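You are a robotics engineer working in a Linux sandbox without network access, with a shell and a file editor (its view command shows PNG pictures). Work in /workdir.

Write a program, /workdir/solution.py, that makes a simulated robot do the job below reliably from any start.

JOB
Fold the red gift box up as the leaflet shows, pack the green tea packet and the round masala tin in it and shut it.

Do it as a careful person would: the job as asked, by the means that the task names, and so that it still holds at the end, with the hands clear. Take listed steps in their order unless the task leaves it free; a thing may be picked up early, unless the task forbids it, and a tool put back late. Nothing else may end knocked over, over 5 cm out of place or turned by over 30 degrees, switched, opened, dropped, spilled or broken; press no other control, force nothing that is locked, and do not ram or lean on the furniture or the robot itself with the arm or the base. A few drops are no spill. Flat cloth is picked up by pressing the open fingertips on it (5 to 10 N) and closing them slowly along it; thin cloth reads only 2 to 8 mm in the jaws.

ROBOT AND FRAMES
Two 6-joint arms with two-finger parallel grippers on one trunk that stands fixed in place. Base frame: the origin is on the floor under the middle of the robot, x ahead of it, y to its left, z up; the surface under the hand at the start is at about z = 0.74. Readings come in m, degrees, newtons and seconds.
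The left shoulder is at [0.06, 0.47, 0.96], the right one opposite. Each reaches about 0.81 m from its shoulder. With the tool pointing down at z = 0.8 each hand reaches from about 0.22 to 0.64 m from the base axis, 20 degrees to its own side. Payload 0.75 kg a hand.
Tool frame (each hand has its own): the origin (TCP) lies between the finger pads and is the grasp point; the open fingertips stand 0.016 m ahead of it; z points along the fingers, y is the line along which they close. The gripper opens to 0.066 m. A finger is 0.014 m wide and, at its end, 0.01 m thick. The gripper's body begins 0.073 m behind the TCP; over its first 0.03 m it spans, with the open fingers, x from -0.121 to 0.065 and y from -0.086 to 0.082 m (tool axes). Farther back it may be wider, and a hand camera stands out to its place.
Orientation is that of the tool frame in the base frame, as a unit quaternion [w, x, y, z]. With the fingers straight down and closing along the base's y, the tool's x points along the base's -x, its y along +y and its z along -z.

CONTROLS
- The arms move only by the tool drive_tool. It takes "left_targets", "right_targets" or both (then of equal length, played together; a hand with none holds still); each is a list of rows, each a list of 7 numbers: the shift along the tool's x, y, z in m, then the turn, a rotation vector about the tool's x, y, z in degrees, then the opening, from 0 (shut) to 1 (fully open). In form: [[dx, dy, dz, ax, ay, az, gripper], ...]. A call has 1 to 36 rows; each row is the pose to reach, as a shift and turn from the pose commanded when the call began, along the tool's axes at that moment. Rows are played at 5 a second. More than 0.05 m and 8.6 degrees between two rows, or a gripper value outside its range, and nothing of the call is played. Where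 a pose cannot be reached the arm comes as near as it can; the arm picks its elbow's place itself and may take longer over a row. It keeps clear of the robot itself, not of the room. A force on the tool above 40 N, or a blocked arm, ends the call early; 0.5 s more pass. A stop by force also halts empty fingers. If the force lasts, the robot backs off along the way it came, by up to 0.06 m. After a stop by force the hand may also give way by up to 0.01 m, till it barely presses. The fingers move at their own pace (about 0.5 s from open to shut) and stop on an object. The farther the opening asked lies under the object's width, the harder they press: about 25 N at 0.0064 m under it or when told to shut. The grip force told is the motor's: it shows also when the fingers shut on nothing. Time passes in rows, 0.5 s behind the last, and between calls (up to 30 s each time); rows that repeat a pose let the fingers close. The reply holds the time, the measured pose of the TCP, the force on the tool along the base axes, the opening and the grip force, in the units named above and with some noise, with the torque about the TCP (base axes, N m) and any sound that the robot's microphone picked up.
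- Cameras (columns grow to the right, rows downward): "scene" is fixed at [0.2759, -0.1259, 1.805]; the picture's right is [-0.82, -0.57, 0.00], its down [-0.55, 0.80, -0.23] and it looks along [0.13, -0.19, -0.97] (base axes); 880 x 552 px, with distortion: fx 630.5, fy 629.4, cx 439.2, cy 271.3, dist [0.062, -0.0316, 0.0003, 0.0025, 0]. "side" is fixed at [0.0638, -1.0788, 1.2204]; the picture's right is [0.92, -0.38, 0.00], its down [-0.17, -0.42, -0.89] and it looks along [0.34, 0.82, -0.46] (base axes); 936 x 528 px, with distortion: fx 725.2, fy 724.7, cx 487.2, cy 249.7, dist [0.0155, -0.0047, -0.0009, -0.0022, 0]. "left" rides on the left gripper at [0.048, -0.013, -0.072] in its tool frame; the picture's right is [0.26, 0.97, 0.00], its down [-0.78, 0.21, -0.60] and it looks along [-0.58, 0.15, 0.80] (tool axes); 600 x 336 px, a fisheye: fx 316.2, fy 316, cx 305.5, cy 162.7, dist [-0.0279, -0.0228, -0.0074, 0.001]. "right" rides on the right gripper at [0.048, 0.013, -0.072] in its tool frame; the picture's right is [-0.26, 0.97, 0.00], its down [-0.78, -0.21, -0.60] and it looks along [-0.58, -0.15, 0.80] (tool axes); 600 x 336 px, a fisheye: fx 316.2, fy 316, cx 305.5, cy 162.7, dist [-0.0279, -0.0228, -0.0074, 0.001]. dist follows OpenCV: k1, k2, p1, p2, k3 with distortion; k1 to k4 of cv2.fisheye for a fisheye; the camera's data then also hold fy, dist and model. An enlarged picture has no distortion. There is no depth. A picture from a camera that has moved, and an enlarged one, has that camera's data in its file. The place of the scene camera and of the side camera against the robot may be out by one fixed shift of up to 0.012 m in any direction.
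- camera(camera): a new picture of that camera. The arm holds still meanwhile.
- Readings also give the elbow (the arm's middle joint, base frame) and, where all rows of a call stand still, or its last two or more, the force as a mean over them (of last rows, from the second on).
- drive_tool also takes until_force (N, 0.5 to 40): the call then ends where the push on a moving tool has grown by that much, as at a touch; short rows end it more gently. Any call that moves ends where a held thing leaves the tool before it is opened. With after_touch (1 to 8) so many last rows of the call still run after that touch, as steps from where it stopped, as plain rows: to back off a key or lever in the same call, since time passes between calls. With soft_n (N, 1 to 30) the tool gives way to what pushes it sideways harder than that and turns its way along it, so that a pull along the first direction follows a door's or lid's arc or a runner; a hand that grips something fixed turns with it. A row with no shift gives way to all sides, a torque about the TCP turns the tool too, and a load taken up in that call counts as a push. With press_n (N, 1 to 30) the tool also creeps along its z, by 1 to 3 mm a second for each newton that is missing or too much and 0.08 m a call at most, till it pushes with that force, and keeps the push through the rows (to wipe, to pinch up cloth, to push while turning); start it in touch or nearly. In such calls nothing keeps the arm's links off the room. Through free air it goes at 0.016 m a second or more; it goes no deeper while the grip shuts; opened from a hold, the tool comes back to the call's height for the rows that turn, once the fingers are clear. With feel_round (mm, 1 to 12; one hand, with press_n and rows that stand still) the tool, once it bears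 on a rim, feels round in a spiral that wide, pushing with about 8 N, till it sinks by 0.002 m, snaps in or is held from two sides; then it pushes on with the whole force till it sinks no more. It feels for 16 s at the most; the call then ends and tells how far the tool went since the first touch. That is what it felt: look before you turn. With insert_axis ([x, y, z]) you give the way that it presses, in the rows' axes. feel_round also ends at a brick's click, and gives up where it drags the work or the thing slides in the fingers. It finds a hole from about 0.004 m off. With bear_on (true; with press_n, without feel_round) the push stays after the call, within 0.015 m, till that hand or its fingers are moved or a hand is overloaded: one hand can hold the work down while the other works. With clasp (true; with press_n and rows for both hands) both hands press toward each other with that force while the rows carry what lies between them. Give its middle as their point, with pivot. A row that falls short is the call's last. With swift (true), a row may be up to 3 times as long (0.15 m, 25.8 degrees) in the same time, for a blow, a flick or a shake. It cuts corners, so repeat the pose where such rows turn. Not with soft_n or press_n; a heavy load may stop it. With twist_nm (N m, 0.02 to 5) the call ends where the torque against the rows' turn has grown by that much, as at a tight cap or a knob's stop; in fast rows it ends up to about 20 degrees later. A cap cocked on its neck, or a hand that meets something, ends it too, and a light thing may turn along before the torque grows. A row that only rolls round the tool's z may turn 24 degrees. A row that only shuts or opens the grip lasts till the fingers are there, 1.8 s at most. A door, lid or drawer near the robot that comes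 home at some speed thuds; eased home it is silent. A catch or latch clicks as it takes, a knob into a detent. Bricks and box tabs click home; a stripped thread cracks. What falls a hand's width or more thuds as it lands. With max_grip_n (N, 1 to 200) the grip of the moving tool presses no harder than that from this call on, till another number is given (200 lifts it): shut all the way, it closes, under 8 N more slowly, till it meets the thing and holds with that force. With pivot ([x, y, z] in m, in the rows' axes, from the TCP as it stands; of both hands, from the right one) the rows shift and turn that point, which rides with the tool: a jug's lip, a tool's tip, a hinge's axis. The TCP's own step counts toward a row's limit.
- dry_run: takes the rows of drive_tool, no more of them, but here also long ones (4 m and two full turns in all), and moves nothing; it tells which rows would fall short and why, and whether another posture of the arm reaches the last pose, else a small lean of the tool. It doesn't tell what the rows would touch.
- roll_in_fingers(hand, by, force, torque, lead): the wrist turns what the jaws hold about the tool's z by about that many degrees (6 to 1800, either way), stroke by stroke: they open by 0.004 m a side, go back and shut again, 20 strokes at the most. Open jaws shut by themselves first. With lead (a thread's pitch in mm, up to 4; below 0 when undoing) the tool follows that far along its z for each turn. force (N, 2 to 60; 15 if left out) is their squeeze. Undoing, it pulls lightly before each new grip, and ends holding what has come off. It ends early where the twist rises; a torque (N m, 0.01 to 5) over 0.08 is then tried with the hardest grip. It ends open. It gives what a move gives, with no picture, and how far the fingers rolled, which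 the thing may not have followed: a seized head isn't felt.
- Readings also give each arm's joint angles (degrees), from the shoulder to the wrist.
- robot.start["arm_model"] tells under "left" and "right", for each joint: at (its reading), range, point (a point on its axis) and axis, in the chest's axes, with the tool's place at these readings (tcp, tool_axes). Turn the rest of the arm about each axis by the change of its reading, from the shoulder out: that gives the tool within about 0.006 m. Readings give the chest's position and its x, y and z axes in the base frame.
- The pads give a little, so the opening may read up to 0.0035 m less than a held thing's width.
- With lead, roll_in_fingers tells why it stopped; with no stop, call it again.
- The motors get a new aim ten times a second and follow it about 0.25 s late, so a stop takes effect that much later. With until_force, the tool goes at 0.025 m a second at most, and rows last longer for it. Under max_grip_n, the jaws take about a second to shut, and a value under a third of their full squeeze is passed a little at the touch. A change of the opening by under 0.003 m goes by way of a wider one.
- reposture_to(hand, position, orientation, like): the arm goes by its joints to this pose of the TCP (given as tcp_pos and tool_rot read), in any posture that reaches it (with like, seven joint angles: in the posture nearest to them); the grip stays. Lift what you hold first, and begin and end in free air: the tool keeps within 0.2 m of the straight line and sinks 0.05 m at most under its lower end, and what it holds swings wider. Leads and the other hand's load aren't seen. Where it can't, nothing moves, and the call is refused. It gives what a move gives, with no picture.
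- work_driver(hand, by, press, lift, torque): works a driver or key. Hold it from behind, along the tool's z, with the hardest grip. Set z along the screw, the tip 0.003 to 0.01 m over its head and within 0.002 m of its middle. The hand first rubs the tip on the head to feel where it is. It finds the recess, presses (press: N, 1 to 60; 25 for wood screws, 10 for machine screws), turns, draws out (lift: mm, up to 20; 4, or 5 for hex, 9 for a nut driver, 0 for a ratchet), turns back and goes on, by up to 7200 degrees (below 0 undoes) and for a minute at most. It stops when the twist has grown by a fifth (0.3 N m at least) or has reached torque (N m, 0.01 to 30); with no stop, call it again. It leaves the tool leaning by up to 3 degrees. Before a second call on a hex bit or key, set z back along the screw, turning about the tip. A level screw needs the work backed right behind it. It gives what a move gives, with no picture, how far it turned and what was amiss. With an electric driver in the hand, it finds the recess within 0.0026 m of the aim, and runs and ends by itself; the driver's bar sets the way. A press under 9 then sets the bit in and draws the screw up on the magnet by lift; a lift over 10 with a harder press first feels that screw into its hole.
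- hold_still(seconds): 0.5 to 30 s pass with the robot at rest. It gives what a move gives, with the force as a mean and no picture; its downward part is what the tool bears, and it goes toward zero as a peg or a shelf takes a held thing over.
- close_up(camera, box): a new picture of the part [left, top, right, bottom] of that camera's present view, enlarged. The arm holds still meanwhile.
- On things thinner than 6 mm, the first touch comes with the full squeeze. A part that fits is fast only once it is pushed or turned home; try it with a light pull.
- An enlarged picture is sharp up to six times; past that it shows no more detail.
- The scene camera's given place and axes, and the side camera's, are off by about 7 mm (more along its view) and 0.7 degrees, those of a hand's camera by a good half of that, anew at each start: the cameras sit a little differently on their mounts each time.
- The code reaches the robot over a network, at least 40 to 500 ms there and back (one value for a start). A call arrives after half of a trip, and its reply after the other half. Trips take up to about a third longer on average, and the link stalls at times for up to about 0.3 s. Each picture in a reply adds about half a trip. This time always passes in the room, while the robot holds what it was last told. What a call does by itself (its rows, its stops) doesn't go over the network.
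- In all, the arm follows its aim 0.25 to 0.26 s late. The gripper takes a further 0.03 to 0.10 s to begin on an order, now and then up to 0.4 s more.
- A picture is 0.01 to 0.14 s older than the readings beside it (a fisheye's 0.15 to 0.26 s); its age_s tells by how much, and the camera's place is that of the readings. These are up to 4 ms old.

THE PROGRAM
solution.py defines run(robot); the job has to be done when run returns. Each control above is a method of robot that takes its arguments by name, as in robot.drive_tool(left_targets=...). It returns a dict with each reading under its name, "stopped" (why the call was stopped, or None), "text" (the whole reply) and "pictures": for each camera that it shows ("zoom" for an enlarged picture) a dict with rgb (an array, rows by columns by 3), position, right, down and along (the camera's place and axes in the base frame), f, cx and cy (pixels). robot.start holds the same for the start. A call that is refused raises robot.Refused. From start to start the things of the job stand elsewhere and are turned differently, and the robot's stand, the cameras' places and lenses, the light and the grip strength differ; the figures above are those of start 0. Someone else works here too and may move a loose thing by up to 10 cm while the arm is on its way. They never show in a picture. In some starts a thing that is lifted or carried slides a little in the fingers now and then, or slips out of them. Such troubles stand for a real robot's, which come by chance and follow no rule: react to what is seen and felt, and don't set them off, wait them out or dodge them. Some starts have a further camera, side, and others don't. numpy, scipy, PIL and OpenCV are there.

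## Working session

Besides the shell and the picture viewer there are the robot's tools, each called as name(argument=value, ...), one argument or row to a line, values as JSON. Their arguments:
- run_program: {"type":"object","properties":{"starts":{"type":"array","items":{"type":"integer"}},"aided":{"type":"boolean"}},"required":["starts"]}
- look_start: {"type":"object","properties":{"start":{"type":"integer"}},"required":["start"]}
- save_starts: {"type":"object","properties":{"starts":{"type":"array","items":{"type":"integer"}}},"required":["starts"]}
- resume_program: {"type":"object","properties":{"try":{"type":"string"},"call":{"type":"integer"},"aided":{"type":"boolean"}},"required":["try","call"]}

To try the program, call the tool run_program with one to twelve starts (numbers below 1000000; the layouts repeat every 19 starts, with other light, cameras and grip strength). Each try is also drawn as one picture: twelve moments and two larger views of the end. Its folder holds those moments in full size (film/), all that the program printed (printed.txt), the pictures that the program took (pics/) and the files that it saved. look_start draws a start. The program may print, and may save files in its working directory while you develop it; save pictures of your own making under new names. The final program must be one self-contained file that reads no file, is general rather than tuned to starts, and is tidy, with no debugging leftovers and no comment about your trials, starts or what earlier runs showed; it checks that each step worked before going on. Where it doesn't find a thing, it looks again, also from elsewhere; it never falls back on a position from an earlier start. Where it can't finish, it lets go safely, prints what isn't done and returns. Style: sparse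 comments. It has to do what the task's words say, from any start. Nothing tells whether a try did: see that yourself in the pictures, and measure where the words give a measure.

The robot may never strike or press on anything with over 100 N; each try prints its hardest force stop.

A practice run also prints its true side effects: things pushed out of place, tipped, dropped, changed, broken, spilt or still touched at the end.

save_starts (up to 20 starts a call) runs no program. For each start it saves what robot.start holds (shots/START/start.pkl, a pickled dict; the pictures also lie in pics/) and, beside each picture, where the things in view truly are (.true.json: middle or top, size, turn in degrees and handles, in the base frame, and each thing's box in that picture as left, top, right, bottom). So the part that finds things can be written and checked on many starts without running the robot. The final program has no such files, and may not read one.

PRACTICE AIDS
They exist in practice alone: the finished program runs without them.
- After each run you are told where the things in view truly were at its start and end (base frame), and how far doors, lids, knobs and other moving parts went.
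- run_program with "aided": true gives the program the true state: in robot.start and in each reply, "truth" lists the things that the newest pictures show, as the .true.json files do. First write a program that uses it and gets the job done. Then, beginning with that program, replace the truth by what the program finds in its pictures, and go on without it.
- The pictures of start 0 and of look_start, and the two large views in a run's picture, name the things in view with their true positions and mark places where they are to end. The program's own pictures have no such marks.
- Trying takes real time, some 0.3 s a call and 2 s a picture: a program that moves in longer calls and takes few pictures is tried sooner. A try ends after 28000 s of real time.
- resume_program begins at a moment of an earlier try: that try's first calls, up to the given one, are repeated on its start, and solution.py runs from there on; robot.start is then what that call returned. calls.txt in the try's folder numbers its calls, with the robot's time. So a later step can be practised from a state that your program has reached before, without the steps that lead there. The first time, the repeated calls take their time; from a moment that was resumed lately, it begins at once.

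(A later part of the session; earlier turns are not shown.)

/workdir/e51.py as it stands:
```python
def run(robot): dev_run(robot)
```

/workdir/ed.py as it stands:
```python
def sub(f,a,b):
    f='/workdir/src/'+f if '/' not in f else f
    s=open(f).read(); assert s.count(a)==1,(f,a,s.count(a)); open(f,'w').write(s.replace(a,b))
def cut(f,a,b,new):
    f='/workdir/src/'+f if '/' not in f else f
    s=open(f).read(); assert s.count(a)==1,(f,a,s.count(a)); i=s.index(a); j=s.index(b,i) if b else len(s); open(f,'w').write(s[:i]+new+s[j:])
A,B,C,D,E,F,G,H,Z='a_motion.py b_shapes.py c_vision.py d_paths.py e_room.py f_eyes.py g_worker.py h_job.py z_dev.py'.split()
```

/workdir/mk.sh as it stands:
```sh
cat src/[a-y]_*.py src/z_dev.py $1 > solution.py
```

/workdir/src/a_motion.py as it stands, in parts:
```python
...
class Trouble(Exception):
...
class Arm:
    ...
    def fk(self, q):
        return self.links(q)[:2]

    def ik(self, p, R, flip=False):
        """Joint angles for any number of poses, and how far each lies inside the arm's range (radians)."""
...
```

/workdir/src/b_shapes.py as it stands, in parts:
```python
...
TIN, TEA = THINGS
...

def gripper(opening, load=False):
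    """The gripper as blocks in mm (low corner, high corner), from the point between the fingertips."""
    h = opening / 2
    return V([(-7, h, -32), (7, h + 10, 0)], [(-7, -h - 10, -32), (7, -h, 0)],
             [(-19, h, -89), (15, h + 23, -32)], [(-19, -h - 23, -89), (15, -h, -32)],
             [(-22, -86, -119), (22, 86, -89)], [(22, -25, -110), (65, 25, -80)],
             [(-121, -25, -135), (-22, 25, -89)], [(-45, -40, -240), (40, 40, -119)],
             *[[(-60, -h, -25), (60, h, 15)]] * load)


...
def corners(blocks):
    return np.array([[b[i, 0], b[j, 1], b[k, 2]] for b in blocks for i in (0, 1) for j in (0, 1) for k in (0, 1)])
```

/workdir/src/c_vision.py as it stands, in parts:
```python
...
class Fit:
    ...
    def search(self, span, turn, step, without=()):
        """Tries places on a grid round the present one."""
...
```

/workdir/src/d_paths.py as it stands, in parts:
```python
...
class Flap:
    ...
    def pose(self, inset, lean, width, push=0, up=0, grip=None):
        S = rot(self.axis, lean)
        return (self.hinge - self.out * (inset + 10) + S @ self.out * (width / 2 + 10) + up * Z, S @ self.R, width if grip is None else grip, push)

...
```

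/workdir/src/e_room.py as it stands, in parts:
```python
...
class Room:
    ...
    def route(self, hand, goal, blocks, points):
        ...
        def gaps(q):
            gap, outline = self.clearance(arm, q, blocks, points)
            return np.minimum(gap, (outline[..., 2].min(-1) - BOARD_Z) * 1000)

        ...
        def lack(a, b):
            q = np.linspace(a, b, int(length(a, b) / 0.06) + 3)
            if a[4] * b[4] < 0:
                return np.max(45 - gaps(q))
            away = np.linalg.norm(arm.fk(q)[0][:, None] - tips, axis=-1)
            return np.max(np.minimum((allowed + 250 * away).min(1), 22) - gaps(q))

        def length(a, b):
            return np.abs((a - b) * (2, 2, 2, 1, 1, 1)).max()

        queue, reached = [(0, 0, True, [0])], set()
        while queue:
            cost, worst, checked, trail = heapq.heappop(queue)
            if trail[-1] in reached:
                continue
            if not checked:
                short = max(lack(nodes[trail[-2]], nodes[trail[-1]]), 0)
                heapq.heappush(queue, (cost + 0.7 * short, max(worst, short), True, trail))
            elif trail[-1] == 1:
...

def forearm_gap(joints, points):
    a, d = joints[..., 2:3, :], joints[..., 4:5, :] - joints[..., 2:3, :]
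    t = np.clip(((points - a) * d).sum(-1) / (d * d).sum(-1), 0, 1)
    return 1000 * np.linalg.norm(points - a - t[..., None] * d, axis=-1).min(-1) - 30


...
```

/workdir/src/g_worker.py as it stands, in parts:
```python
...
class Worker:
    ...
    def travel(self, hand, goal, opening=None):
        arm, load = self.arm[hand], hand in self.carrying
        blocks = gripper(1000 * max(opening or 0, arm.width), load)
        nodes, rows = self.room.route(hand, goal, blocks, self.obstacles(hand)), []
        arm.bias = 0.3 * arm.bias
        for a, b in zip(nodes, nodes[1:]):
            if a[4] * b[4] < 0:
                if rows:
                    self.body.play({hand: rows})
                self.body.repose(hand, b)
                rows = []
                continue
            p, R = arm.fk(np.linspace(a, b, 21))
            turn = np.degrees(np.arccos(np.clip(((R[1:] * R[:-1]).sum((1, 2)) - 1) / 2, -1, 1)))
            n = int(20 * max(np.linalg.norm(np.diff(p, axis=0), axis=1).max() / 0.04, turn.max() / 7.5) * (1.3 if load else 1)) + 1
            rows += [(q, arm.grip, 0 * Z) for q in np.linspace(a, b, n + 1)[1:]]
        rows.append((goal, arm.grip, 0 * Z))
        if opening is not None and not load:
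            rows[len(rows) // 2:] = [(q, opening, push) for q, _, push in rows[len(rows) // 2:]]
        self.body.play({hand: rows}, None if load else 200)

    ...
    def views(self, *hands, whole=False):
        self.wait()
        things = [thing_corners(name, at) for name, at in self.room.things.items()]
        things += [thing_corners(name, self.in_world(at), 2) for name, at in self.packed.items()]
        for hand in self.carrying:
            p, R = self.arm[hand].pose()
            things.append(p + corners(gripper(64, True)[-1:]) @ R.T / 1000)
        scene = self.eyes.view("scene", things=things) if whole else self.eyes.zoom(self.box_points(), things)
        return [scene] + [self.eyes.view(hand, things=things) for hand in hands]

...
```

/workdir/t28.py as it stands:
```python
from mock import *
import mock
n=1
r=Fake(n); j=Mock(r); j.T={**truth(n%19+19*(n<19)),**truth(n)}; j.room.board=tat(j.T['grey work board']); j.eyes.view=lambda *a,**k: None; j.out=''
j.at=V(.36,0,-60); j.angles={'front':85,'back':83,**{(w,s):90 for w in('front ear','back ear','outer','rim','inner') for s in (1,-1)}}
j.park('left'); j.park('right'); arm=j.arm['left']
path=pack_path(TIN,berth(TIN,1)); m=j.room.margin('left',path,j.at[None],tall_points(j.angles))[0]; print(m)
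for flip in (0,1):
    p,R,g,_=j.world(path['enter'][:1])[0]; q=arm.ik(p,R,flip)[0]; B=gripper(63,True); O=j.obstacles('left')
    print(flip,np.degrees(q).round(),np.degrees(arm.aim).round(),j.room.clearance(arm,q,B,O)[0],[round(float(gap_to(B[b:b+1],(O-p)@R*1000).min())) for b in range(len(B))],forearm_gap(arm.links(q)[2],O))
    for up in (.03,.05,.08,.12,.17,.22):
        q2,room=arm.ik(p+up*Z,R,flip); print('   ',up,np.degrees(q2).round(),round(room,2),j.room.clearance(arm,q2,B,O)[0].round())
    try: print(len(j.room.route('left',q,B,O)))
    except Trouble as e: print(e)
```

```bash
cd /workdir; cat > p12.py <<'EOF'
from ed import *
sub(B,'def gripper(opening, load=False):','def gripper(opening, load=None):')
sub(B,'*[[(-60, -h, -25), (60, h, 15)]] * load)','*[[(-30, -h, -25), (60 if load == TEA else 30, h, 15)]] * bool(load))')
sub(G,'arm, load = self.arm[hand], hand in self.carrying','arm, load = self.arm[hand], self.carrying.get(hand, [None])[0]')
sub(G,'''        for hand in self.carrying:
            p, R = self.arm[hand].pose()
            things.append(p + corners(gripper(64, True)[-1:])''','''        for hand, (name, _, _) in self.carrying.items():
            p, R = self.arm[hand].pose()
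            things.append(p + corners(gripper(64, name)[-1:])''')
cut(E,'        queue, reached = [(0, 0, True, [0])], set()','def forearm_gap','''        def search(nodes):
            queue, reached = [(0, 0, True, [0])], set()
            while queue:
                cost, worst, checked, trail = heapq.heappop(queue)
                if trail[-1] in reached:
                    continue
                if not checked:
                    short = max(lack(nodes[trail[-2]], nodes[trail[-1]]), 0)
                    heapq.heappush(queue, (cost + 0.7 * short, max(worst, short), True, trail))
                elif trail[-1] == 1:
                    return worst, [nodes[i] for i in trail]
                else:
                    reached.add(trail[-1])
                    for i in set(range(len(nodes))) - reached:
                        heapq.heappush(queue, (cost + 0.1 + length(nodes[trail[-1]], nodes[i]), worst, False, trail + [i]))

        worst, way = search(nodes)
        if worst > 8:
            for q in ends:
                p, R = arm.fk(q)
                near, room = arm.ik(p + np.random.default_rng(0).uniform((-0.18, -0.18, 0), (0.18, 0.18, 0.2), (120, 3)), R, q[4] < 0)
                nodes += list(near[(room > 0.02) & (gaps(near) > 25)][:12])
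            worst, way = search(nodes)
        if worst > 20:
            raise Trouble("the %s hand has no free way" % hand)
        return way


''')
EOF
python3 p12.py; sed -i 's/gripper(63,True)/gripper(63,TIN)/' t28.py; time python3 t28.py | grep -v "^   "; export OMP_NUM_THREADS=1; (python3 mock.py -v 1 > mockA.txt 2>&1 & python3 mock.py -v 15 > mockB.txt 2>&1; wait); cat mockA.txt mockB.txt | cut -c1-200 | grep -E "LAYOUT|TROUBLE|roll_side|total|Stopped|Error|pack"; sh mk.sh e51.py
```

```text
[9.028 9.028]
0 [-63.  53.  46.  20.  82.  84.] [-12. -21. 120.   0.  81. -52.] 18.80746391183531 [42, 46, 52, 52, 72, 29, 96, 70, 19] 130.52684480552338
3
1 [ -63.   53.   46. -160.  -82.  -96.] [-12. -21. 120.   0.  81. -52.] 18.807463911835264 [42, 46, 52, 52, 72, 29, 96, 70, 19] 130.52684480552338
3
LAYOUT 1
   roll_side -1 sim 105 cpu 4  L L L
   roll_side 1 sim 155 cpu 9  L [r[ 28. -59.] [ 0.42 -0.16 -405. ]] L L L L
   pack round masala tin sim 85 cpu 12  [r[ 28. -59.] [ 0.36 0. -420. ]] L pick('left', 300, 20, 0) downNone L
   pack green tea packet sim 51 cpu 4  pick('left', 0, 12, 0) downNone L
  total sim 1273 calls 376 cpu 75
LAYOUT 15
   roll_side -1 sim 99 cpu 3  L L L
   roll_side 1 sim 162 cpu 9  L [r[ 28. -59.] [ 0.42 -0.16 -45. ]] L L L L
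   pack round masala tin sim 76 cpu 6  [r[ 28. -59.] [ 0.435 -0.18 -37.5 ]] L pick('right', 270, 20, 0) downNone L
   pack green tea packet sim 79 cpu 12  [r[ 28. -59.] [ 0.36 -0.04 -60. ]] L pick('left', 180, 12, 0) downNone L
  total sim 1329 calls 393 cpu 82
real	0m12.821s
user	0m12.367s
sys	0m0.652s
```

run_program(
  starts=[19,20,21,23,24,25,26,29,30,32,34,36],
  aided=true,
)

```text
start 19: the program ran to its end; ended at 524 s after 249 calls; force stops 0; side effects: none; picture: runs/081_start19/film.png
truly, at the start (base frame, m): red gift box middle [0.369, -0.361, 0.747], turned 130.0 degrees; green tea packet middle [0.541, -0.13, 0.754], turned 113.0 degrees; red gift box inside top [0.366, -0.363, 0.748], turned 130.0 degrees; round masala tin middle [0.395, -0.048, 0.754], turned 16.0 degrees; red gift box back wall middle [0.304, -0.416, 0.747], turned to -0.0 degrees (shut 90.0, open 0.0); grey work board middle [0.31, -0.402, 0.743], turned -135.0 degrees; red gift box lid middle [0.24, -0.47, 0.747], turned to -0.0 degrees (shut 90.0, open 0.0); red gift box left back ear middle [0.375, -0.497, 0.747], turned to 0.0 degrees (shut 90.0, open 0.0); red gift box right inner wall middle [0.255, -0.225, 0.747], turned to -0.0 degrees (shut 90.0, open 0.0); red gift box right back ear middle [0.236, -0.332, 0.747], turned to 0.0 degrees (shut 90.0, open 0.0); red gift box right front ear middle [0.364, -0.224, 0.747], turned to -0.0 degrees (shut 90.0, open 0.0); red gift box left outer wall middle [0.443, -0.449, 0.747], turned to -0.0 degrees (shut 90.0, open 0.0); red gift box left lid wing middle [0.303, -0.546, 0.747], turned to 0.0 degrees (shut 90.0, open 0.0); red gift box right wall top middle [0.275, -0.249, 0.747], turned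 to -0.0 degrees (shut 90.0, open 0.0); red gift box right lid wing middle [0.175, -0.395, 0.747], turned to 0.0 degrees (shut 90.0, open 0.0); red gift box right outer wall middle [0.295, -0.273, 0.747], turned to 0.0 degrees (shut 90.0, open 0.0)
truly, at the end (base frame, m): red gift box middle [0.366, -0.174, 0.747], turned -111.0 degrees; green tea packet middle [0.238, -0.653, 0.754], turned -151.0 degrees; red gift box inside top [0.37, -0.175, 0.748], turned -111.0 degrees; round masala tin middle [0.132, -0.759, 0.754], turned 77.0 degrees; red gift box right lid wing middle [0.393, -0.291, 0.861], turned to 1.0 degrees (shut 90.0, open 0.0); red gift box tuck flap middle [0.436, -0.201, 0.94], turned to 0.0 degrees (shut 90.0, open 0.0); red gift box right back ear middle [0.381, -0.296, 0.774], turned to 0.9 degrees (shut 90.0, open 0.0); red gift box right inner wall middle [0.302, -0.339, 0.749], turned to 0.0 degrees (shut 90.0, open 0.0); grey work board middle [0.31, -0.402, 0.743], turned -135.0 degrees; red gift box lid middle [0.429, -0.199, 0.859], turned to 0.7 degrees (shut 90.0, open 0.0); red gift box right wall top middle [0.313, -0.31, 0.748], turned to 1.1 degrees (shut 90.0, open 0.0); red gift box right front ear middle [0.272, -0.253, 0.774], turned to 1.3 degrees (shut 90.0, open 0.0); red gift box right outer wall middle [0.324, -0.281, 0.747], turned to 0.7 degrees (shut 90.0, open 0.0); red gift box back wall middle [0.421, -0.196, 0.776], turned to 83.8 degrees (shut 90.0, open 0.0); red gift box front wall middle [0.311, -0.152, 0.775], turned to 83.7 degrees (shut 90.0, open 0.0); red gift box left lid wing middle [0.465, -0.106, 0.861], turned to 0.2 degrees (shut 90.0, open 0.0)
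truly, parts that move: red gift box back wall turns from 90 (shut) to 0 (open) degrees: -0 at the start, -0.2 to 145.6 on the way, 83.8 at the end; red gift box lid turns from 90 (shut) to 0 (open) degrees: -0 at the start, -0 to 0.7 on the way, 0.7 at the end; red gift box left back ear turns from 90 (shut) to 0 (open) degrees: 0 at the start, -11.3 to 0.4 on the way, -11.3 at the end; red gift box right inner wall turns from 90 (shut) to 0 (open) degrees: -0 at the start, -0 to -0 on the way, 0 at the end; red gift box right back ear turns from 90 (shut) to 0 (open) degrees: 0 at the start, -26.4 to 63.7 on the way, 0.9 at the end; red gift box right front ear turns from 90 (shut) to 0 (open) degrees: -0 at the start, -24.8 to 60 on the way, 1.3 at the end; red gift box left outer wall turns from 90 (shut) to 0 (open) degrees: -0 at the start, -0.3 to 0.3 on the way, 0 at the end; red gift box left lid wing turns from 90 (shut) to 0 (open) degrees: 0 at the start, 0 to 0.2 on the way, 0.2 at the end

start 20: the program ran to its end; ended at 426 s after 250 calls; force stops 0; side effects: none; picture: runs/081_start20/film.png
truly, at the start (base frame, m): red gift box middle [0.402, -0.178, 0.747], turned -112.0 degrees; green tea packet middle [0.342, 0.217, 0.754], turned -12.0 degrees; red gift box inside top [0.405, -0.179, 0.748], turned -112.0 degrees; round masala tin middle [0.544, 0.171, 0.754], turned 52.0 degrees; red gift box left front ear middle [0.364, -0.046, 0.747], turned to -0.0 degrees (shut 90.0, open 0.0); red gift box left inner wall middle [0.467, -0.013, 0.747], turned to -0.0 degrees (shut 90.0, open 0.0); red gift box front wall middle [0.323, -0.146, 0.747], turned to 0.0 degrees (shut 90.0, open 0.0); red gift box left wall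 top middle [0.456, -0.042, 0.747], turned to -0.0 degrees (shut 90.0, open 0.0); red gift box right front ear middle [0.284, -0.247, 0.747], turned to -0.0 degrees (shut 90.0, open 0.0); red gift box left outer wall middle [0.444, -0.071, 0.747], turned to 0.0 degrees (shut 90.0, open 0.0); red gift box right outer wall middle [0.359, -0.284, 0.747], turned to 0.0 degrees (shut 90.0, open 0.0); red gift box right wall top middle [0.348, -0.314, 0.747], turned to -0.0 degrees (shut 90.0, open 0.0); grey work board middle [0.454, -0.11, 0.743], turned -90.0 degrees; red gift box back wall middle [0.481, -0.209, 0.747], turned to -0.0 degrees (shut 90.0, open 0.0); red gift box right inner wall middle [0.336, -0.342, 0.747], turned to -0.0 degrees (shut 90.0, open 0.0); red gift box right back ear middle [0.439, -0.309, 0.747], turned to 0.0 degrees (shut 90.0, open 0.0)
truly, at the end (base frame, m): red gift box middle [0.316, -0.174, 0.747], turned -94.0 degrees; green tea packet middle [0.342, 0.218, 0.754], turned -12.0 degrees; red gift box inside top [0.32, -0.174, 0.748], turned -94.0 degrees; round masala tin middle [0.544, 0.171, 0.754], turned 52.0 degrees; red gift box right lid wing middle [0.378, -0.277, 0.861], turned to 0.8 degrees (shut 90.0, open 0.0); red gift box right back ear middle [0.367, -0.286, 0.774], turned to 2.9 degrees (shut 90.0, open 0.0); red gift box tuck flap middle [0.393, -0.179, 0.939], turned to 0.0 degrees (shut 90.0, open 0.0); red gift box right inner wall middle [0.305, -0.351, 0.748], turned to 0.0 degrees (shut 90.0, open 0.0); red gift box right wall top middle [0.307, -0.32, 0.748], turned to 0.2 degrees (shut 90.0, open 0.0); red gift box right front ear middle [0.25, -0.278, 0.774], turned to -0.6 degrees (shut 90.0, open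 0.0); red gift box right outer wall middle [0.309, -0.289, 0.747], turned to 0.6 degrees (shut 90.0, open 0.0); red gift box lid middle [0.385, -0.178, 0.859], turned to 0.2 degrees (shut 90.0, open 0.0); red gift box back wall middle [0.375, -0.178, 0.776], turned to 83.5 degrees (shut 90.0, open 0.0); red gift box front wall middle [0.257, -0.17, 0.775], turned to 84.0 degrees (shut 90.0, open 0.0); red gift box left lid wing middle [0.391, -0.08, 0.861], turned to 0.2 degrees (shut 90.0, open 0.0); red gift box left back ear middle [0.383, -0.07, 0.774], turned to -1.2 degrees (shut 90.0, open 0.0)
truly, parts that move: red gift box left front ear turns from 90 (shut) to 0 (open) degrees: -0 at the start, -10.3 to 0.1 on the way, -1.2 at the end; red gift box left inner wall turns from 90 (shut) to 0 (open) degrees: -0 at the start, -0 to 0.1 on the way, 0.1 at the end; red gift box front wall turns from 90 (shut) to 0 (open) degrees: 0 at the start, 0 to 145.9 on the way, 84 at the end; red gift box left wall top turns from 90 (shut) to 0 (open) degrees: -0 at the start, -0 to 0.2 on the way, 0.2 at the end; red gift box right front ear turns from 90 (shut) to 0 (open) degrees: -0 at the start, -27.7 to 68.7 on the way, -0.6 at the end; red gift box left outer wall turns from 90 (shut) to 0 (open) degrees: 0 at the start, -0.6 to 0.1 on the way, 0 at the end; red gift box right outer wall turns from 90 (shut) to 0 (open) degrees: 0 at the start, 0 to 0.7 on the way, 0.6 at the end; red gift box right wall top turns from 90 (shut) to 0 (open) degrees: -0 at the start, -0.1 to 0.2 on the way, 0.2 at the end

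start 21: the program ran to its end; ended at 475 s after 273 calls; force stops 0; side effects: none; picture: runs/081_start21/film.png
truly, at the start (base frame, m): red gift box middle [0.325, -0.111, 0.747], turned -90.0 degrees; green tea packet middle [0.382, 0.158, 0.754], turned 99.0 degrees; red gift box inside top [0.329, -0.111, 0.748], turned -90.0 degrees; round masala tin middle [0.373, 0.263, 0.754], turned -116.0 degrees; red gift box left inner wall middle [0.325, 0.066, 0.747], turned to -0.0 degrees (shut 90.0, open 0.0); red gift box left wall top middle [0.325, 0.035, 0.747], turned to -0.0 degrees (shut 90.0, open 0.0); red gift box left outer wall middle [0.325, 0.004, 0.747], turned to 0.0 degrees (shut 90.0, open 0.0); red gift box left back ear middle [0.408, -0.003, 0.747], turned to 0.0 degrees (shut 90.0, open 0.0); red gift box front wall middle [0.241, -0.112, 0.747], turned to 0.0 degrees (shut 90.0, open 0.0); red gift box left front ear middle [0.242, -0.003, 0.747], turned to -0.0 degrees (shut 90.0, open 0.0); red gift box right front ear middle [0.243, -0.22, 0.747], turned to -0.0 degrees (shut 90.0, open 0.0); red gift box left lid wing middle [0.496, -0.011, 0.747], turned to 0.0 degrees (shut 90.0, open 0.0); red gift box right outer wall middle [0.326, -0.226, 0.747], turned to 0.0 degrees (shut 90.0, open 0.0); grey work board middle [0.398, -0.111, 0.743], turned -90.0 degrees; red gift box back wall middle [0.411, -0.111, 0.747], turned to -0.0 degrees (shut 90.0, open 0.0); red gift box right wall top middle [0.326, -0.257, 0.747], turned to -0.0 degrees (shut 90.0, open 0.0)
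truly, at the end (base frame, m): red gift box middle [0.338, -0.154, 0.747], turned -102.0 degrees; green tea packet middle [0.382, 0.158, 0.754], turned 99.0 degrees; red gift box inside top [0.342, -0.155, 0.748], turned -102.0 degrees; round masala tin middle [0.373, 0.263, 0.754], turned -116.0 degrees; red gift box right lid wing middle [0.384, -0.266, 0.861], turned to 1.2 degrees (shut 90.0, open 0.0); red gift box right back ear middle [0.372, -0.272, 0.774], turned to 1.6 degrees (shut 90.0, open 0.0); red gift box tuck flap middle [0.414, -0.171, 0.939], turned to 0.0 degrees (shut 90.0, open 0.0); red gift box right inner wall middle [0.3, -0.328, 0.748], turned to 0.2 degrees (shut 90.0, open 0.0); red gift box right wall top middle [0.307, -0.297, 0.748], turned to 0.3 degrees (shut 90.0, open 0.0); red gift box right front ear middle [0.258, -0.248, 0.774], turned to 1.9 degrees (shut 90.0, open 0.0); red gift box lid middle [0.405, -0.169, 0.859], turned to 0.4 degrees (shut 90.0, open 0.0); red gift box right outer wall middle [0.314, -0.267, 0.747], turned to 0.5 degrees (shut 90.0, open 0.0); red gift box back wall middle [0.396, -0.167, 0.776], turned to 83.4 degrees (shut 90.0, open 0.0); red gift box front wall middle [0.28, -0.142, 0.775], turned to 83.9 degrees (shut 90.0, open 0.0); red gift box left lid wing middle [0.426, -0.072, 0.861], turned to 0.3 degrees (shut 90.0, open 0.0); grey work board middle [0.398, -0.111, 0.743], turned -90.0 degrees
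truly, parts that move: red gift box left inner wall turns from 90 (shut) to 0 (open) degrees: -0 at the start, -0 to -0 on the way, -0 at the end; red gift box left wall top turns from 90 (shut) to 0 (open) degrees: -0 at the start, -0 to 0.1 on the way, 0.1 at the end; red gift box left outer wall turns from 90 (shut) to 0 (open) degrees: 0 at the start, -0.8 to 0.4 on the way, 0.4 at the end; red gift box left back ear turns from 90 (shut) to 0 (open) degrees: 0 at the start, -10.7 to 0.5 on the way, -10.7 at the end; red gift box front wall turns from 90 (shut) to 0 (open) degrees: 0 at the start, -0.1 to 145.4 on the way, 83.9 at the end; red gift box left front ear turns from 90 (shut) to 0 (open) degrees: -0 at the start, -10.6 to 0.4 on the way, -1.2 at the end; red gift box right front ear turns from 90 (shut) to 0 (open) degrees: -0 at the start, -26.5 to 62.1 on the way, 1.9 at the end; red gift box left lid wing turns from 90 (shut) to 0 (open) degrees: 0 at the start, 0 to 0.3 on the way, 0.3 at the end

start 23: the program ran to its end; ended at 448 s after 246 calls; force stops 1, the hardest at 40 N; side effects: none; picture: runs/081_start23/film.png
truly, at the start (base frame, m): red gift box middle [0.424, -0.071, 0.747], turned -139.0 degrees; green tea packet middle [0.298, 0.289, 0.754], turned -87.0 degrees; red gift box inside top [0.426, -0.074, 0.748], turned -139.0 degrees; round masala tin middle [0.539, 0.296, 0.754], turned 106.0 degrees; red gift box front wall middle [0.369, -0.007, 0.747], turned to 0.0 degrees (shut 90.0, open 0.0); red gift box right front ear middle [0.287, -0.078, 0.747], turned to -0.0 degrees (shut 90.0, open 0.0); red gift box right outer wall middle [0.336, -0.146, 0.747], turned to 0.0 degrees (shut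 90.0, open 0.0); red gift box right wall top middle [0.312, -0.166, 0.747], turned to -0.0 degrees (shut 90.0, open 0.0); grey work board middle [0.453, -0.003, 0.743], turned -91.0 degrees; red gift box right inner wall middle [0.289, -0.186, 0.747], turned to -0.0 degrees (shut 90.0, open 0.0); red gift box back wall middle [0.479, -0.136, 0.747], turned to -0.0 degrees (shut 90.0, open 0.0); red gift box right back ear middle [0.396, -0.205, 0.747], turned to 0.0 degrees (shut 90.0, open 0.0); red gift box left front ear middle [0.452, 0.063, 0.747], turned to -0.0 degrees (shut 90.0, open 0.0); red gift box left outer wall middle [0.511, 0.004, 0.747], turned to 0.0 degrees (shut 90.0, open 0.0); red gift box left wall top middle [0.535, 0.024, 0.747], turned to -0.0 degrees (shut 90.0, open 0.0); red gift box left back ear middle [0.56, -0.064, 0.747], turned to 0.0 degrees (shut 90.0, open 0.0)
truly, at the end (base frame, m): red gift box middle [0.32, -0.152, 0.747], turned -100.0 degrees; green tea packet middle [0.298, 0.29, 0.754], turned -87.0 degrees; red gift box inside top [0.324, -0.153, 0.748], turned -100.0 degrees; round masala tin middle [0.54, 0.297, 0.754], turned 106.0 degrees; red gift box right lid wing middle [0.37, -0.261, 0.861], turned to 1.3 degrees (shut 90.0, open 0.0); red gift box right back ear middle [0.359, -0.268, 0.774], turned to 3.4 degrees (shut 90.0, open 0.0); red gift box tuck flap middle [0.395, -0.165, 0.94], turned to 0.1 degrees (shut 90.0, open 0.0); red gift box right inner wall middle [0.29, -0.326, 0.748], turned to 0.1 degrees (shut 90.0, open 0.0); red gift box right wall top middle [0.295, -0.296, 0.748], turned to 0.8 degrees (shut 90.0, open 0.0); red gift box right front ear middle [0.244, -0.248, 0.774], turned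 to 1.9 degrees (shut 90.0, open 0.0); red gift box right outer wall middle [0.301, -0.265, 0.747], turned to 0.6 degrees (shut 90.0, open 0.0); red gift box lid middle [0.387, -0.163, 0.859], turned to 0.7 degrees (shut 90.0, open 0.0); red gift box back wall middle [0.379, -0.162, 0.776], turned to 83.5 degrees (shut 90.0, open 0.0); red gift box front wall middle [0.262, -0.142, 0.775], turned to 83.1 degrees (shut 90.0, open 0.0); red gift box left lid wing middle [0.404, -0.066, 0.861], turned to 0.4 degrees (shut 90.0, open 0.0); red gift box left back ear middle [0.397, -0.055, 0.774], turned to -1.2 degrees (shut 90.0, open 0.0)
truly, parts that move: red gift box front wall turns from 90 (shut) to 0 (open) degrees: 0 at the start, 0 to 145.1 on the way, 83.1 at the end; red gift box right front ear turns from 90 (shut) to 0 (open) degrees: -0 at the start, -24.2 to 55.2 on the way, 1.9 at the end; red gift box right outer wall turns from 90 (shut) to 0 (open) degrees: 0 at the start, 0 to 1.1 on the way, 0.6 at the end; red gift box right wall top turns from 90 (shut) to 0 (open) degrees: -0 at the start, -0 to 0.8 on the way, 0.8 at the end; red gift box right inner wall turns from 90 (shut) to 0 (open) degrees: -0 at the start, -0 to 0.1 on the way, 0.1 at the end; red gift box back wall turns from 90 (shut) to 0 (open) degrees: -0 at the start, -0.2 to 145.5 on the way, 83.5 at the end; red gift box right back ear turns from 90 (shut) to 0 (open) degrees: 0 at the start, -26.1 to 61.5 on the way, 3.4 at the end; red gift box left front ear turns from 90 (shut) to 0 (open) degrees: -0 at the start, -8.7 to 0.5 on the way, -1.2 at the end

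start 24: the program ran to its end; ended at 626 s after 333 calls; force stops 0; side effects: none; picture: runs/081_start24/film.png
truly, at the start (base frame, m): red gift box middle [0.374, -0.143, 0.747], turned -131.0 degrees; green tea packet middle [0.484, 0.201, 0.754], turned 13.0 degrees; red gift box inside top [0.377, -0.146, 0.748], turned -131.0 degrees; round masala tin middle [0.381, 0.235, 0.754], turned -171.0 degrees; red gift box front wall middle [0.31, -0.087, 0.747], turned to 0.0 degrees (shut 90.0, open 0.0); red gift box left front ear middle [0.382, -0.007, 0.747], turned to -0.0 degrees (shut 90.0, open 0.0); grey work board middle [0.407, -0.082, 0.743], turned -90.0 degrees; red gift box right front ear middle [0.24, -0.17, 0.747], turned to -0.0 degrees (shut 90.0, open 0.0); red gift box right outer wall middle [0.299, -0.23, 0.747], turned to 0.0 degrees (shut 90.0, open 0.0); red gift box back wall middle [0.438, -0.199, 0.747], turned to -0.0 degrees (shut 90.0, open 0.0); red gift box left outer wall middle [0.449, -0.056, 0.747], turned to 0.0 degrees (shut 90.0, open 0.0); red gift box right wall top middle [0.278, -0.253, 0.747], turned to -0.0 degrees (shut 90.0, open 0.0); red gift box right back ear middle [0.366, -0.279, 0.747], turned to 0.0 degrees (shut 90.0, open 0.0); red gift box left wall top middle [0.47, -0.033, 0.747], turned to -0.0 degrees (shut 90.0, open 0.0); red gift box right inner wall middle [0.258, -0.277, 0.747], turned to -0.0 degrees (shut 90.0, open 0.0); red gift box left inner wall middle [0.49, -0.009, 0.747], turned to -0.0 degrees (shut 90.0, open 0.0)
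truly, at the end (base frame, m): red gift box middle [0.31, -0.195, 0.747], turned -93.0 degrees; green tea packet middle [0.484, 0.201, 0.754], turned 13.0 degrees; red gift box inside top [0.314, -0.196, 0.748], turned -93.0 degrees; round masala tin middle [0.381, 0.235, 0.754], turned -171.0 degrees; red gift box right lid wing middle [0.373, -0.298, 0.861], turned to 0.8 degrees (shut 90.0, open 0.0); red gift box right back ear middle [0.362, -0.306, 0.774], turned to 3.4 degrees (shut 90.0, open 0.0); red gift box tuck flap middle [0.386, -0.199, 0.94], turned to -0.0 degrees (shut 90.0, open 0.0); red gift box right inner wall middle [0.301, -0.372, 0.748], turned to -0.0 degrees (shut 90.0, open 0.0); red gift box right wall top middle [0.302, -0.341, 0.747], turned to 0.1 degrees (shut 90.0, open 0.0); red gift box right front ear middle [0.246, -0.3, 0.774], turned to 0.8 degrees (shut 90.0, open 0.0); red gift box right outer wall middle [0.304, -0.31, 0.747], turned to 0.4 degrees (shut 90.0, open 0.0); red gift box lid middle [0.378, -0.199, 0.859], turned to 0.3 degrees (shut 90.0, open 0.0); red gift box back wall middle [0.369, -0.198, 0.776], turned to 83.8 degrees (shut 90.0, open 0.0); red gift box front wall middle [0.251, -0.192, 0.775], turned to 84.0 degrees (shut 90.0, open 0.0); red gift box left lid wing middle [0.383, -0.1, 0.861], turned to 0.3 degrees (shut 90.0, open 0.0); red gift box left back ear middle [0.375, -0.091, 0.774], turned to -1.2 degrees (shut 90.0, open 0.0)
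truly, parts that move: red gift box front wall turns from 90 (shut) to 0 (open) degrees: 0 at the start, 0 to 145.4 on the way, 84 at the end; red gift box left front ear turns from 90 (shut) to 0 (open) degrees: -0 at the start, -9.6 to 0.4 on the way, -1.2 at the end; red gift box right front ear turns from 90 (shut) to 0 (open) degrees: -0 at the start, -25.5 to 63.2 on the way, 0.8 at the end; red gift box right outer wall turns from 90 (shut) to 0 (open) degrees: 0 at the start, 0 to 0.8 on the way, 0.4 at the end; red gift box back wall turns from 90 (shut) to 0 (open) degrees: -0 at the start, -0.4 to 145.6 on the way, 83.8 at the end; red gift box left outer wall turns from 90 (shut) to 0 (open) degrees: 0 at the start, -0.3 to 0.1 on the way, -0 at the end; red gift box right wall top turns from 90 (shut) to 0 (open) degrees: -0 at the start, -0 to 0.1 on the way, 0.1 at the end; red gift box right back ear turns from 90 (shut) to 0 (open) degrees: 0 at the start, -26.3 to 68.2 on the way, 3.4 at the end

start 25: the program ran to its end; ended at 484 s after 250 calls; force stops 0; side effects: none; picture: runs/081_start25/film.png
truly, at the start (base frame, m): red gift box middle [0.413, -0.12, 0.747], turned 21.0 degrees; green tea packet middle [0.438, 0.198, 0.754], turned -87.0 degrees; red gift box inside top [0.411, -0.117, 0.748], turned 21.0 degrees; round masala tin middle [0.31, 0.322, 0.754], turned 73.0 degrees; red gift box left back ear middle [0.282, -0.08, 0.747], turned to 0.0 degrees (shut 90.0, open 0.0); red gift box left outer wall middle [0.305, -0.161, 0.747], turned to 0.0 degrees (shut 90.0, open 0.0); red gift box left wall top middle [0.276, -0.172, 0.747], turned to -0.0 degrees (shut 90.0, open 0.0); red gift box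 back wall middle [0.383, -0.041, 0.747], turned to -0.0 degrees (shut 90.0, open 0.0); grey work board middle [0.409, -0.08, 0.743], turned -90.0 degrees; red gift box left inner wall middle [0.247, -0.182, 0.747], turned to -0.0 degrees (shut 90.0, open 0.0); red gift box left front ear middle [0.341, -0.236, 0.747], turned to -0.0 degrees (shut 90.0, open 0.0); red gift box left lid wing middle [0.26, 0.005, 0.747], turned to 0.0 degrees (shut 90.0, open 0.0); red gift box front wall middle [0.442, -0.2, 0.747], turned to 0.0 degrees (shut 90.0, open 0.0); red gift box lid middle [0.354, 0.038, 0.747], turned to -0.0 degrees (shut 90.0, open 0.0); red gift box tuck flap middle [0.325, 0.113, 0.747], turned to -0.0 degrees (shut 90.0, open 0.0); red gift box right back ear middle [0.485, -0.004, 0.747], turned to 0.0 degrees (shut 90.0, open 0.0)
truly, at the end (base frame, m): red gift box middle [0.318, -0.153, 0.747], turned -100.0 degrees; green tea packet middle [0.439, 0.199, 0.754], turned -86.0 degrees; red gift box inside top [0.322, -0.154, 0.748], turned -100.0 degrees; round masala tin middle [0.31, 0.323, 0.754], turned 74.0 degrees; red gift box right lid wing middle [0.369, -0.262, 0.861], turned to 0.7 degrees (shut 90.0, open 0.0); red gift box right back ear middle [0.357, -0.269, 0.774], turned to 3.4 degrees (shut 90.0, open 0.0); red gift box tuck flap middle [0.393, -0.166, 0.94], turned to -0.0 degrees (shut 90.0, open 0.0); red gift box right inner wall middle [0.289, -0.328, 0.748], turned to 0.2 degrees (shut 90.0, open 0.0); red gift box right wall top middle [0.294, -0.297, 0.748], turned to 0.4 degrees (shut 90.0, open 0.0); red gift box right front ear middle [0.242, -0.25, 0.774], turned to -1.2 degrees (shut 90.0, open 0.0); red gift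 box lid middle [0.385, -0.164, 0.859], turned to 0.7 degrees (shut 90.0, open 0.0); red gift box right outer wall middle [0.299, -0.266, 0.747], turned to 0.6 degrees (shut 90.0, open 0.0); red gift box back wall middle [0.377, -0.163, 0.776], turned to 83.7 degrees (shut 90.0, open 0.0); red gift box front wall middle [0.261, -0.143, 0.776], turned to 84.8 degrees (shut 90.0, open 0.0); red gift box left lid wing middle [0.401, -0.066, 0.861], turned to 1.1 degrees (shut 90.0, open 0.0); red gift box left back ear middle [0.395, -0.056, 0.774], turned to -1.2 degrees (shut 90.0, open 0.0)
truly, parts that move: red gift box left back ear turns from 90 (shut) to 0 (open) degrees: 0 at the start, -12 to 1.2 on the way, -1.2 at the end; red gift box left outer wall turns from 90 (shut) to 0 (open) degrees: 0 at the start, 0 to 0.8 on the way, 0.4 at the end; red gift box left wall top turns from 90 (shut) to 0 (open) degrees: -0 at the start, -0 to 0.3 on the way, 0.3 at the end; red gift box back wall turns from 90 (shut) to 0 (open) degrees: -0 at the start, -0.3 to 145.5 on the way, 83.7 at the end; red gift box left inner wall turns from 90 (shut) to 0 (open) degrees: -0 at the start, -0 to 0.2 on the way, 0.2 at the end; red gift box left front ear turns from 90 (shut) to 0 (open) degrees: -0 at the start, -26.2 to 67 on the way, 3.2 at the end; red gift box left lid wing turns from 90 (shut) to 0 (open) degrees: 0 at the start, 0 to 1.2 on the way, 1.1 at the end; red gift box front wall turns from 90 (shut) to 0 (open) degrees: 0 at the start, -0.6 to 145.6 on the way, 84.8 at the end

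start 26: the program ran to its end; ended at 590 s after 312 calls; force stops 0; side effects: none; picture: runs/081_start26/film.png
truly, at the start (base frame, m): red gift box middle [0.388, -0.01, 0.747], turned -141.0 degrees; green tea packet middle [0.297, 0.306, 0.754], turned -74.0 degrees; red gift box inside top [0.391, -0.013, 0.748], turned -141.0 degrees; round masala tin middle [0.416, 0.219, 0.754], turned 25.0 degrees; red gift box right outer wall middle [0.299, -0.082, 0.747], turned to 0.0 degrees (shut 90.0, open 0.0); grey work board middle [0.407, -0.082, 0.743], turned -90.0 degrees; red gift box right back ear middle [0.356, -0.143, 0.747], turned to 0.0 degrees (shut 90.0, open 0.0); red gift box right wall top middle [0.274, -0.102, 0.747], turned to -0.0 degrees (shut 90.0, open 0.0); red gift box back wall middle [0.441, -0.076, 0.747], turned to -0.0 degrees (shut 90.0, open 0.0); red gift box right front ear middle [0.252, -0.013, 0.747], turned to -0.0 degrees (shut 90.0, open 0.0); red gift box right inner wall middle [0.25, -0.121, 0.747], turned to -0.0 degrees (shut 90.0, open 0.0); red gift box front wall middle [0.335, 0.056, 0.747], turned to 0.0 degrees (shut 90.0, open 0.0); red gift box right lid wing middle [0.418, -0.205, 0.747], turned to 0.0 degrees (shut 90.0, open 0.0); red gift box lid middle [0.494, -0.141, 0.747], turned to -0.0 degrees (shut 90.0, open 0.0); red gift box left outer wall middle [0.477, 0.062, 0.747], turned to 0.0 degrees (shut 90.0, open 0.0); red gift box left back ear middle [0.524, -0.007, 0.747], turned to 0.0 degrees (shut 90.0, open 0.0)
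truly, at the end (base frame, m): red gift box middle [0.328, -0.151, 0.747], turned -100.0 degrees; green tea packet middle [0.298, 0.307, 0.754], turned -74.0 degrees; red gift box inside top [0.332, -0.152, 0.748], turned -100.0 degrees; round masala tin middle [0.417, 0.22, 0.754], turned 25.0 degrees; red gift box right lid wing middle [0.377, -0.261, 0.861], turned to 0.8 degrees (shut 90.0, open 0.0); red gift box right back ear middle [0.366, -0.268, 0.774], turned to 2.4 degrees (shut 90.0, open 0.0); red gift box tuck flap middle [0.403, -0.165, 0.94], turned to 0.1 degrees (shut 90.0, open 0.0); red gift box right inner wall middle [0.296, -0.325, 0.748], turned to 0.0 degrees (shut 90.0, open 0.0); red gift box right wall top middle [0.302, -0.295, 0.748], turned to 0.7 degrees (shut 90.0, open 0.0); red gift box right front ear middle [0.251, -0.247, 0.774], turned to -0.6 degrees (shut 90.0, open 0.0); red gift box right outer wall middle [0.307, -0.264, 0.747], turned to 0.6 degrees (shut 90.0, open 0.0); red gift box lid middle [0.395, -0.164, 0.859], turned to 0.6 degrees (shut 90.0, open 0.0); red gift box back wall middle [0.387, -0.162, 0.776], turned to 83.7 degrees (shut 90.0, open 0.0); red gift box front wall middle [0.27, -0.14, 0.775], turned to 83.9 degrees (shut 90.0, open 0.0); red gift box left lid wing middle [0.413, -0.066, 0.861], turned to 0.3 degrees (shut 90.0, open 0.0); grey work board middle [0.408, -0.081, 0.743], turned -90.0 degrees
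truly, parts that move: red gift box right outer wall turns from 90 (shut) to 0 (open) degrees: 0 at the start, 0 to 0.7 on the way, 0.6 at the end; red gift box right back ear turns from 90 (shut) to 0 (open) degrees: 0 at the start, -26.4 to 65.1 on the way, 2.4 at the end; red gift box right wall top turns from 90 (shut) to 0 (open) degrees: -0 at the start, -0 to 0.7 on the way, 0.7 at the end; red gift box back wall turns from 90 (shut) to 0 (open) degrees: -0 at the start, -0.3 to 145.5 on the way, 83.7 at the end; red gift box right front ear turns from 90 (shut) to 0 (open) degrees: -0 at the start, -27.2 to 64 on the way, -0.6 at the end; red gift box right inner wall turns from 90 (shut) to 0 (open) degrees: -0 at the start, -0 to -0 on the way, 0 at the end; red gift box front wall turns from 90 (shut) to 0 (open) degrees: 0 at the start, -0.1 to 145.8 on the way, 83.9 at the end; red gift box right lid wing turns from 90 (shut) to 0 (open) degrees: 0 at the start, 0 to 0.8 on the way, 0.8 at the end

start 29: the program ran to its end; ended at 806 s after 471 calls; force stops 2, the hardest at 50 N; side effects: parcel board is still touched; picture: runs/081_start29/film.png
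truly, at the start (base frame, m): red gift box middle [0.303, -0.187, 0.747], turned -158.0 degrees; green tea packet middle [0.579, 0.129, 0.754], turned 48.0 degrees; red gift box inside top [0.305, -0.191, 0.748], turned -158.0 degrees; round masala tin middle [0.47, 0.064, 0.754], turned -68.0 degrees; red gift box back wall middle [0.335, -0.266, 0.747], turned to -0.0 degrees (shut 90.0, open 0.0); grey work board middle [0.371, -0.204, 0.743], turned -135.0 degrees; red gift box lid middle [0.367, -0.344, 0.747], turned to -0.0 degrees (shut 90.0, open 0.0); red gift box left back ear middle [0.435, -0.224, 0.747], turned to 0.0 degrees (shut 90.0, open 0.0); red gift box right back ear middle [0.234, -0.305, 0.747], turned to 0.0 degrees (shut 90.0, open 0.0); red gift box left outer wall middle [0.41, -0.144, 0.747], turned to 0.0 degrees (shut 90.0, open 0.0); red gift box right outer wall middle [0.197, -0.23, 0.747], turned to 0.0 degrees (shut 90.0, open 0.0); red gift box left lid wing middle [0.459, -0.308, 0.747], turned to 0.0 degrees (shut 90.0, open 0.0); red gift box right lid wing middle [0.275, -0.383, 0.747], turned to 0.0 degrees (shut 90.0, open 0.0); red gift box front wall middle [0.272, -0.109, 0.747], turned to 0.0 degrees (shut 90.0, open 0.0); red gift box left wall top middle [0.439, -0.133, 0.747], turned to -0.0 degrees (shut 90.0, open 0.0); red gift box right wall top middle [0.168, -0.242, 0.747], turned to -0.0 degrees (shut 90.0, open 0.0)
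truly, at the end (base frame, m): red gift box middle [0.35, -0.033, 0.747], turned 129.0 degrees; green tea packet middle [0.575, 0.127, 0.754], turned 48.0 degrees; red gift box inside top [0.347, -0.036, 0.748], turned 129.0 degrees; round masala tin middle [0.447, 0.11, 0.754], turned -68.0 degrees; grey work board middle [0.366, -0.206, 0.743], turned -135.0 degrees; red gift box left back ear middle [0.358, -0.167, 0.763], turned to -3.7 degrees (shut 90.0, open 0.0); red gift box left lid wing middle [0.29, -0.21, 0.775], turned to 13.2 degrees (shut 90.0, open 0.0); red gift box left inner wall middle [0.463, -0.17, 0.747], turned to 0.3 degrees (shut 90.0, open 0.0); red gift box left wall top middle [0.443, -0.146, 0.747], turned to 0.3 degrees (shut 90.0, open 0.0); red gift box left outer wall middle [0.423, -0.122, 0.747], turned to -0.7 degrees (shut 90.0, open 0.0); red gift box left front ear middle [0.464, -0.079, 0.775], turned to 1.4 degrees (shut 90.0, open 0.0); red gift box back wall middle [0.289, -0.084, 0.765], turned to 37.1 degrees (shut 90.0, open 0.0); red gift box lid middle [0.23, -0.132, 0.77], turned to -49.6 degrees (shut 90.0, open 0.0); red gift box tuck flap middle [0.169, -0.182, 0.753], turned to 0.5 degrees (shut 90.0, open 0.0); red gift box front wall middle [0.396, 0.005, 0.776], turned to 82.0 degrees (shut 90.0, open 0.0); red gift box right lid wing middle [0.166, -0.057, 0.766], turned to -10.6 degrees (shut 90.0, open 0.0)
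truly, parts that move: red gift box back wall turns from 90 (shut) to 0 (open) degrees: -0 at the start, -0.4 to 70.3 on the way, 37.1 at the end; red gift box lid turns from 90 (shut) to 0 (open) degrees: -0 at the start, -86.7 to 0.5 on the way, -49.6 at the end; red gift box left back ear turns from 90 (shut) to 0 (open) degrees: 0 at the start, -62.6 to 104.8 on the way, -3.7 at the end; red gift box right back ear turns from 90 (shut) to 0 (open) degrees: 0 at the start, -28.1 to 0.5 on the way, -17.7 at the end; red gift box left outer wall turns from 90 (shut) to 0 (open) degrees: 0 at the start, -0.7 to 0.7 on the way, -0.7 at the end; red gift box right outer wall turns from 90 (shut) to 0 (open) degrees: 0 at the start, -0.1 to 0.6 on the way, -0.1 at the end; red gift box left lid wing turns from 90 (shut) to 0 (open) degrees: 0 at the start, 0 to 29.2 on the way, 13.2 at the end; red gift box right lid wing turns from 90 (shut) to 0 (open) degrees: 0 at the start, -26.6 to 0.1 on the way, -10.6 at the end

start 30: the program ran to its end; ended at 414 s after 229 calls; force stops 1, the hardest at 40 N; side effects: none; picture: runs/081_start30/film.png
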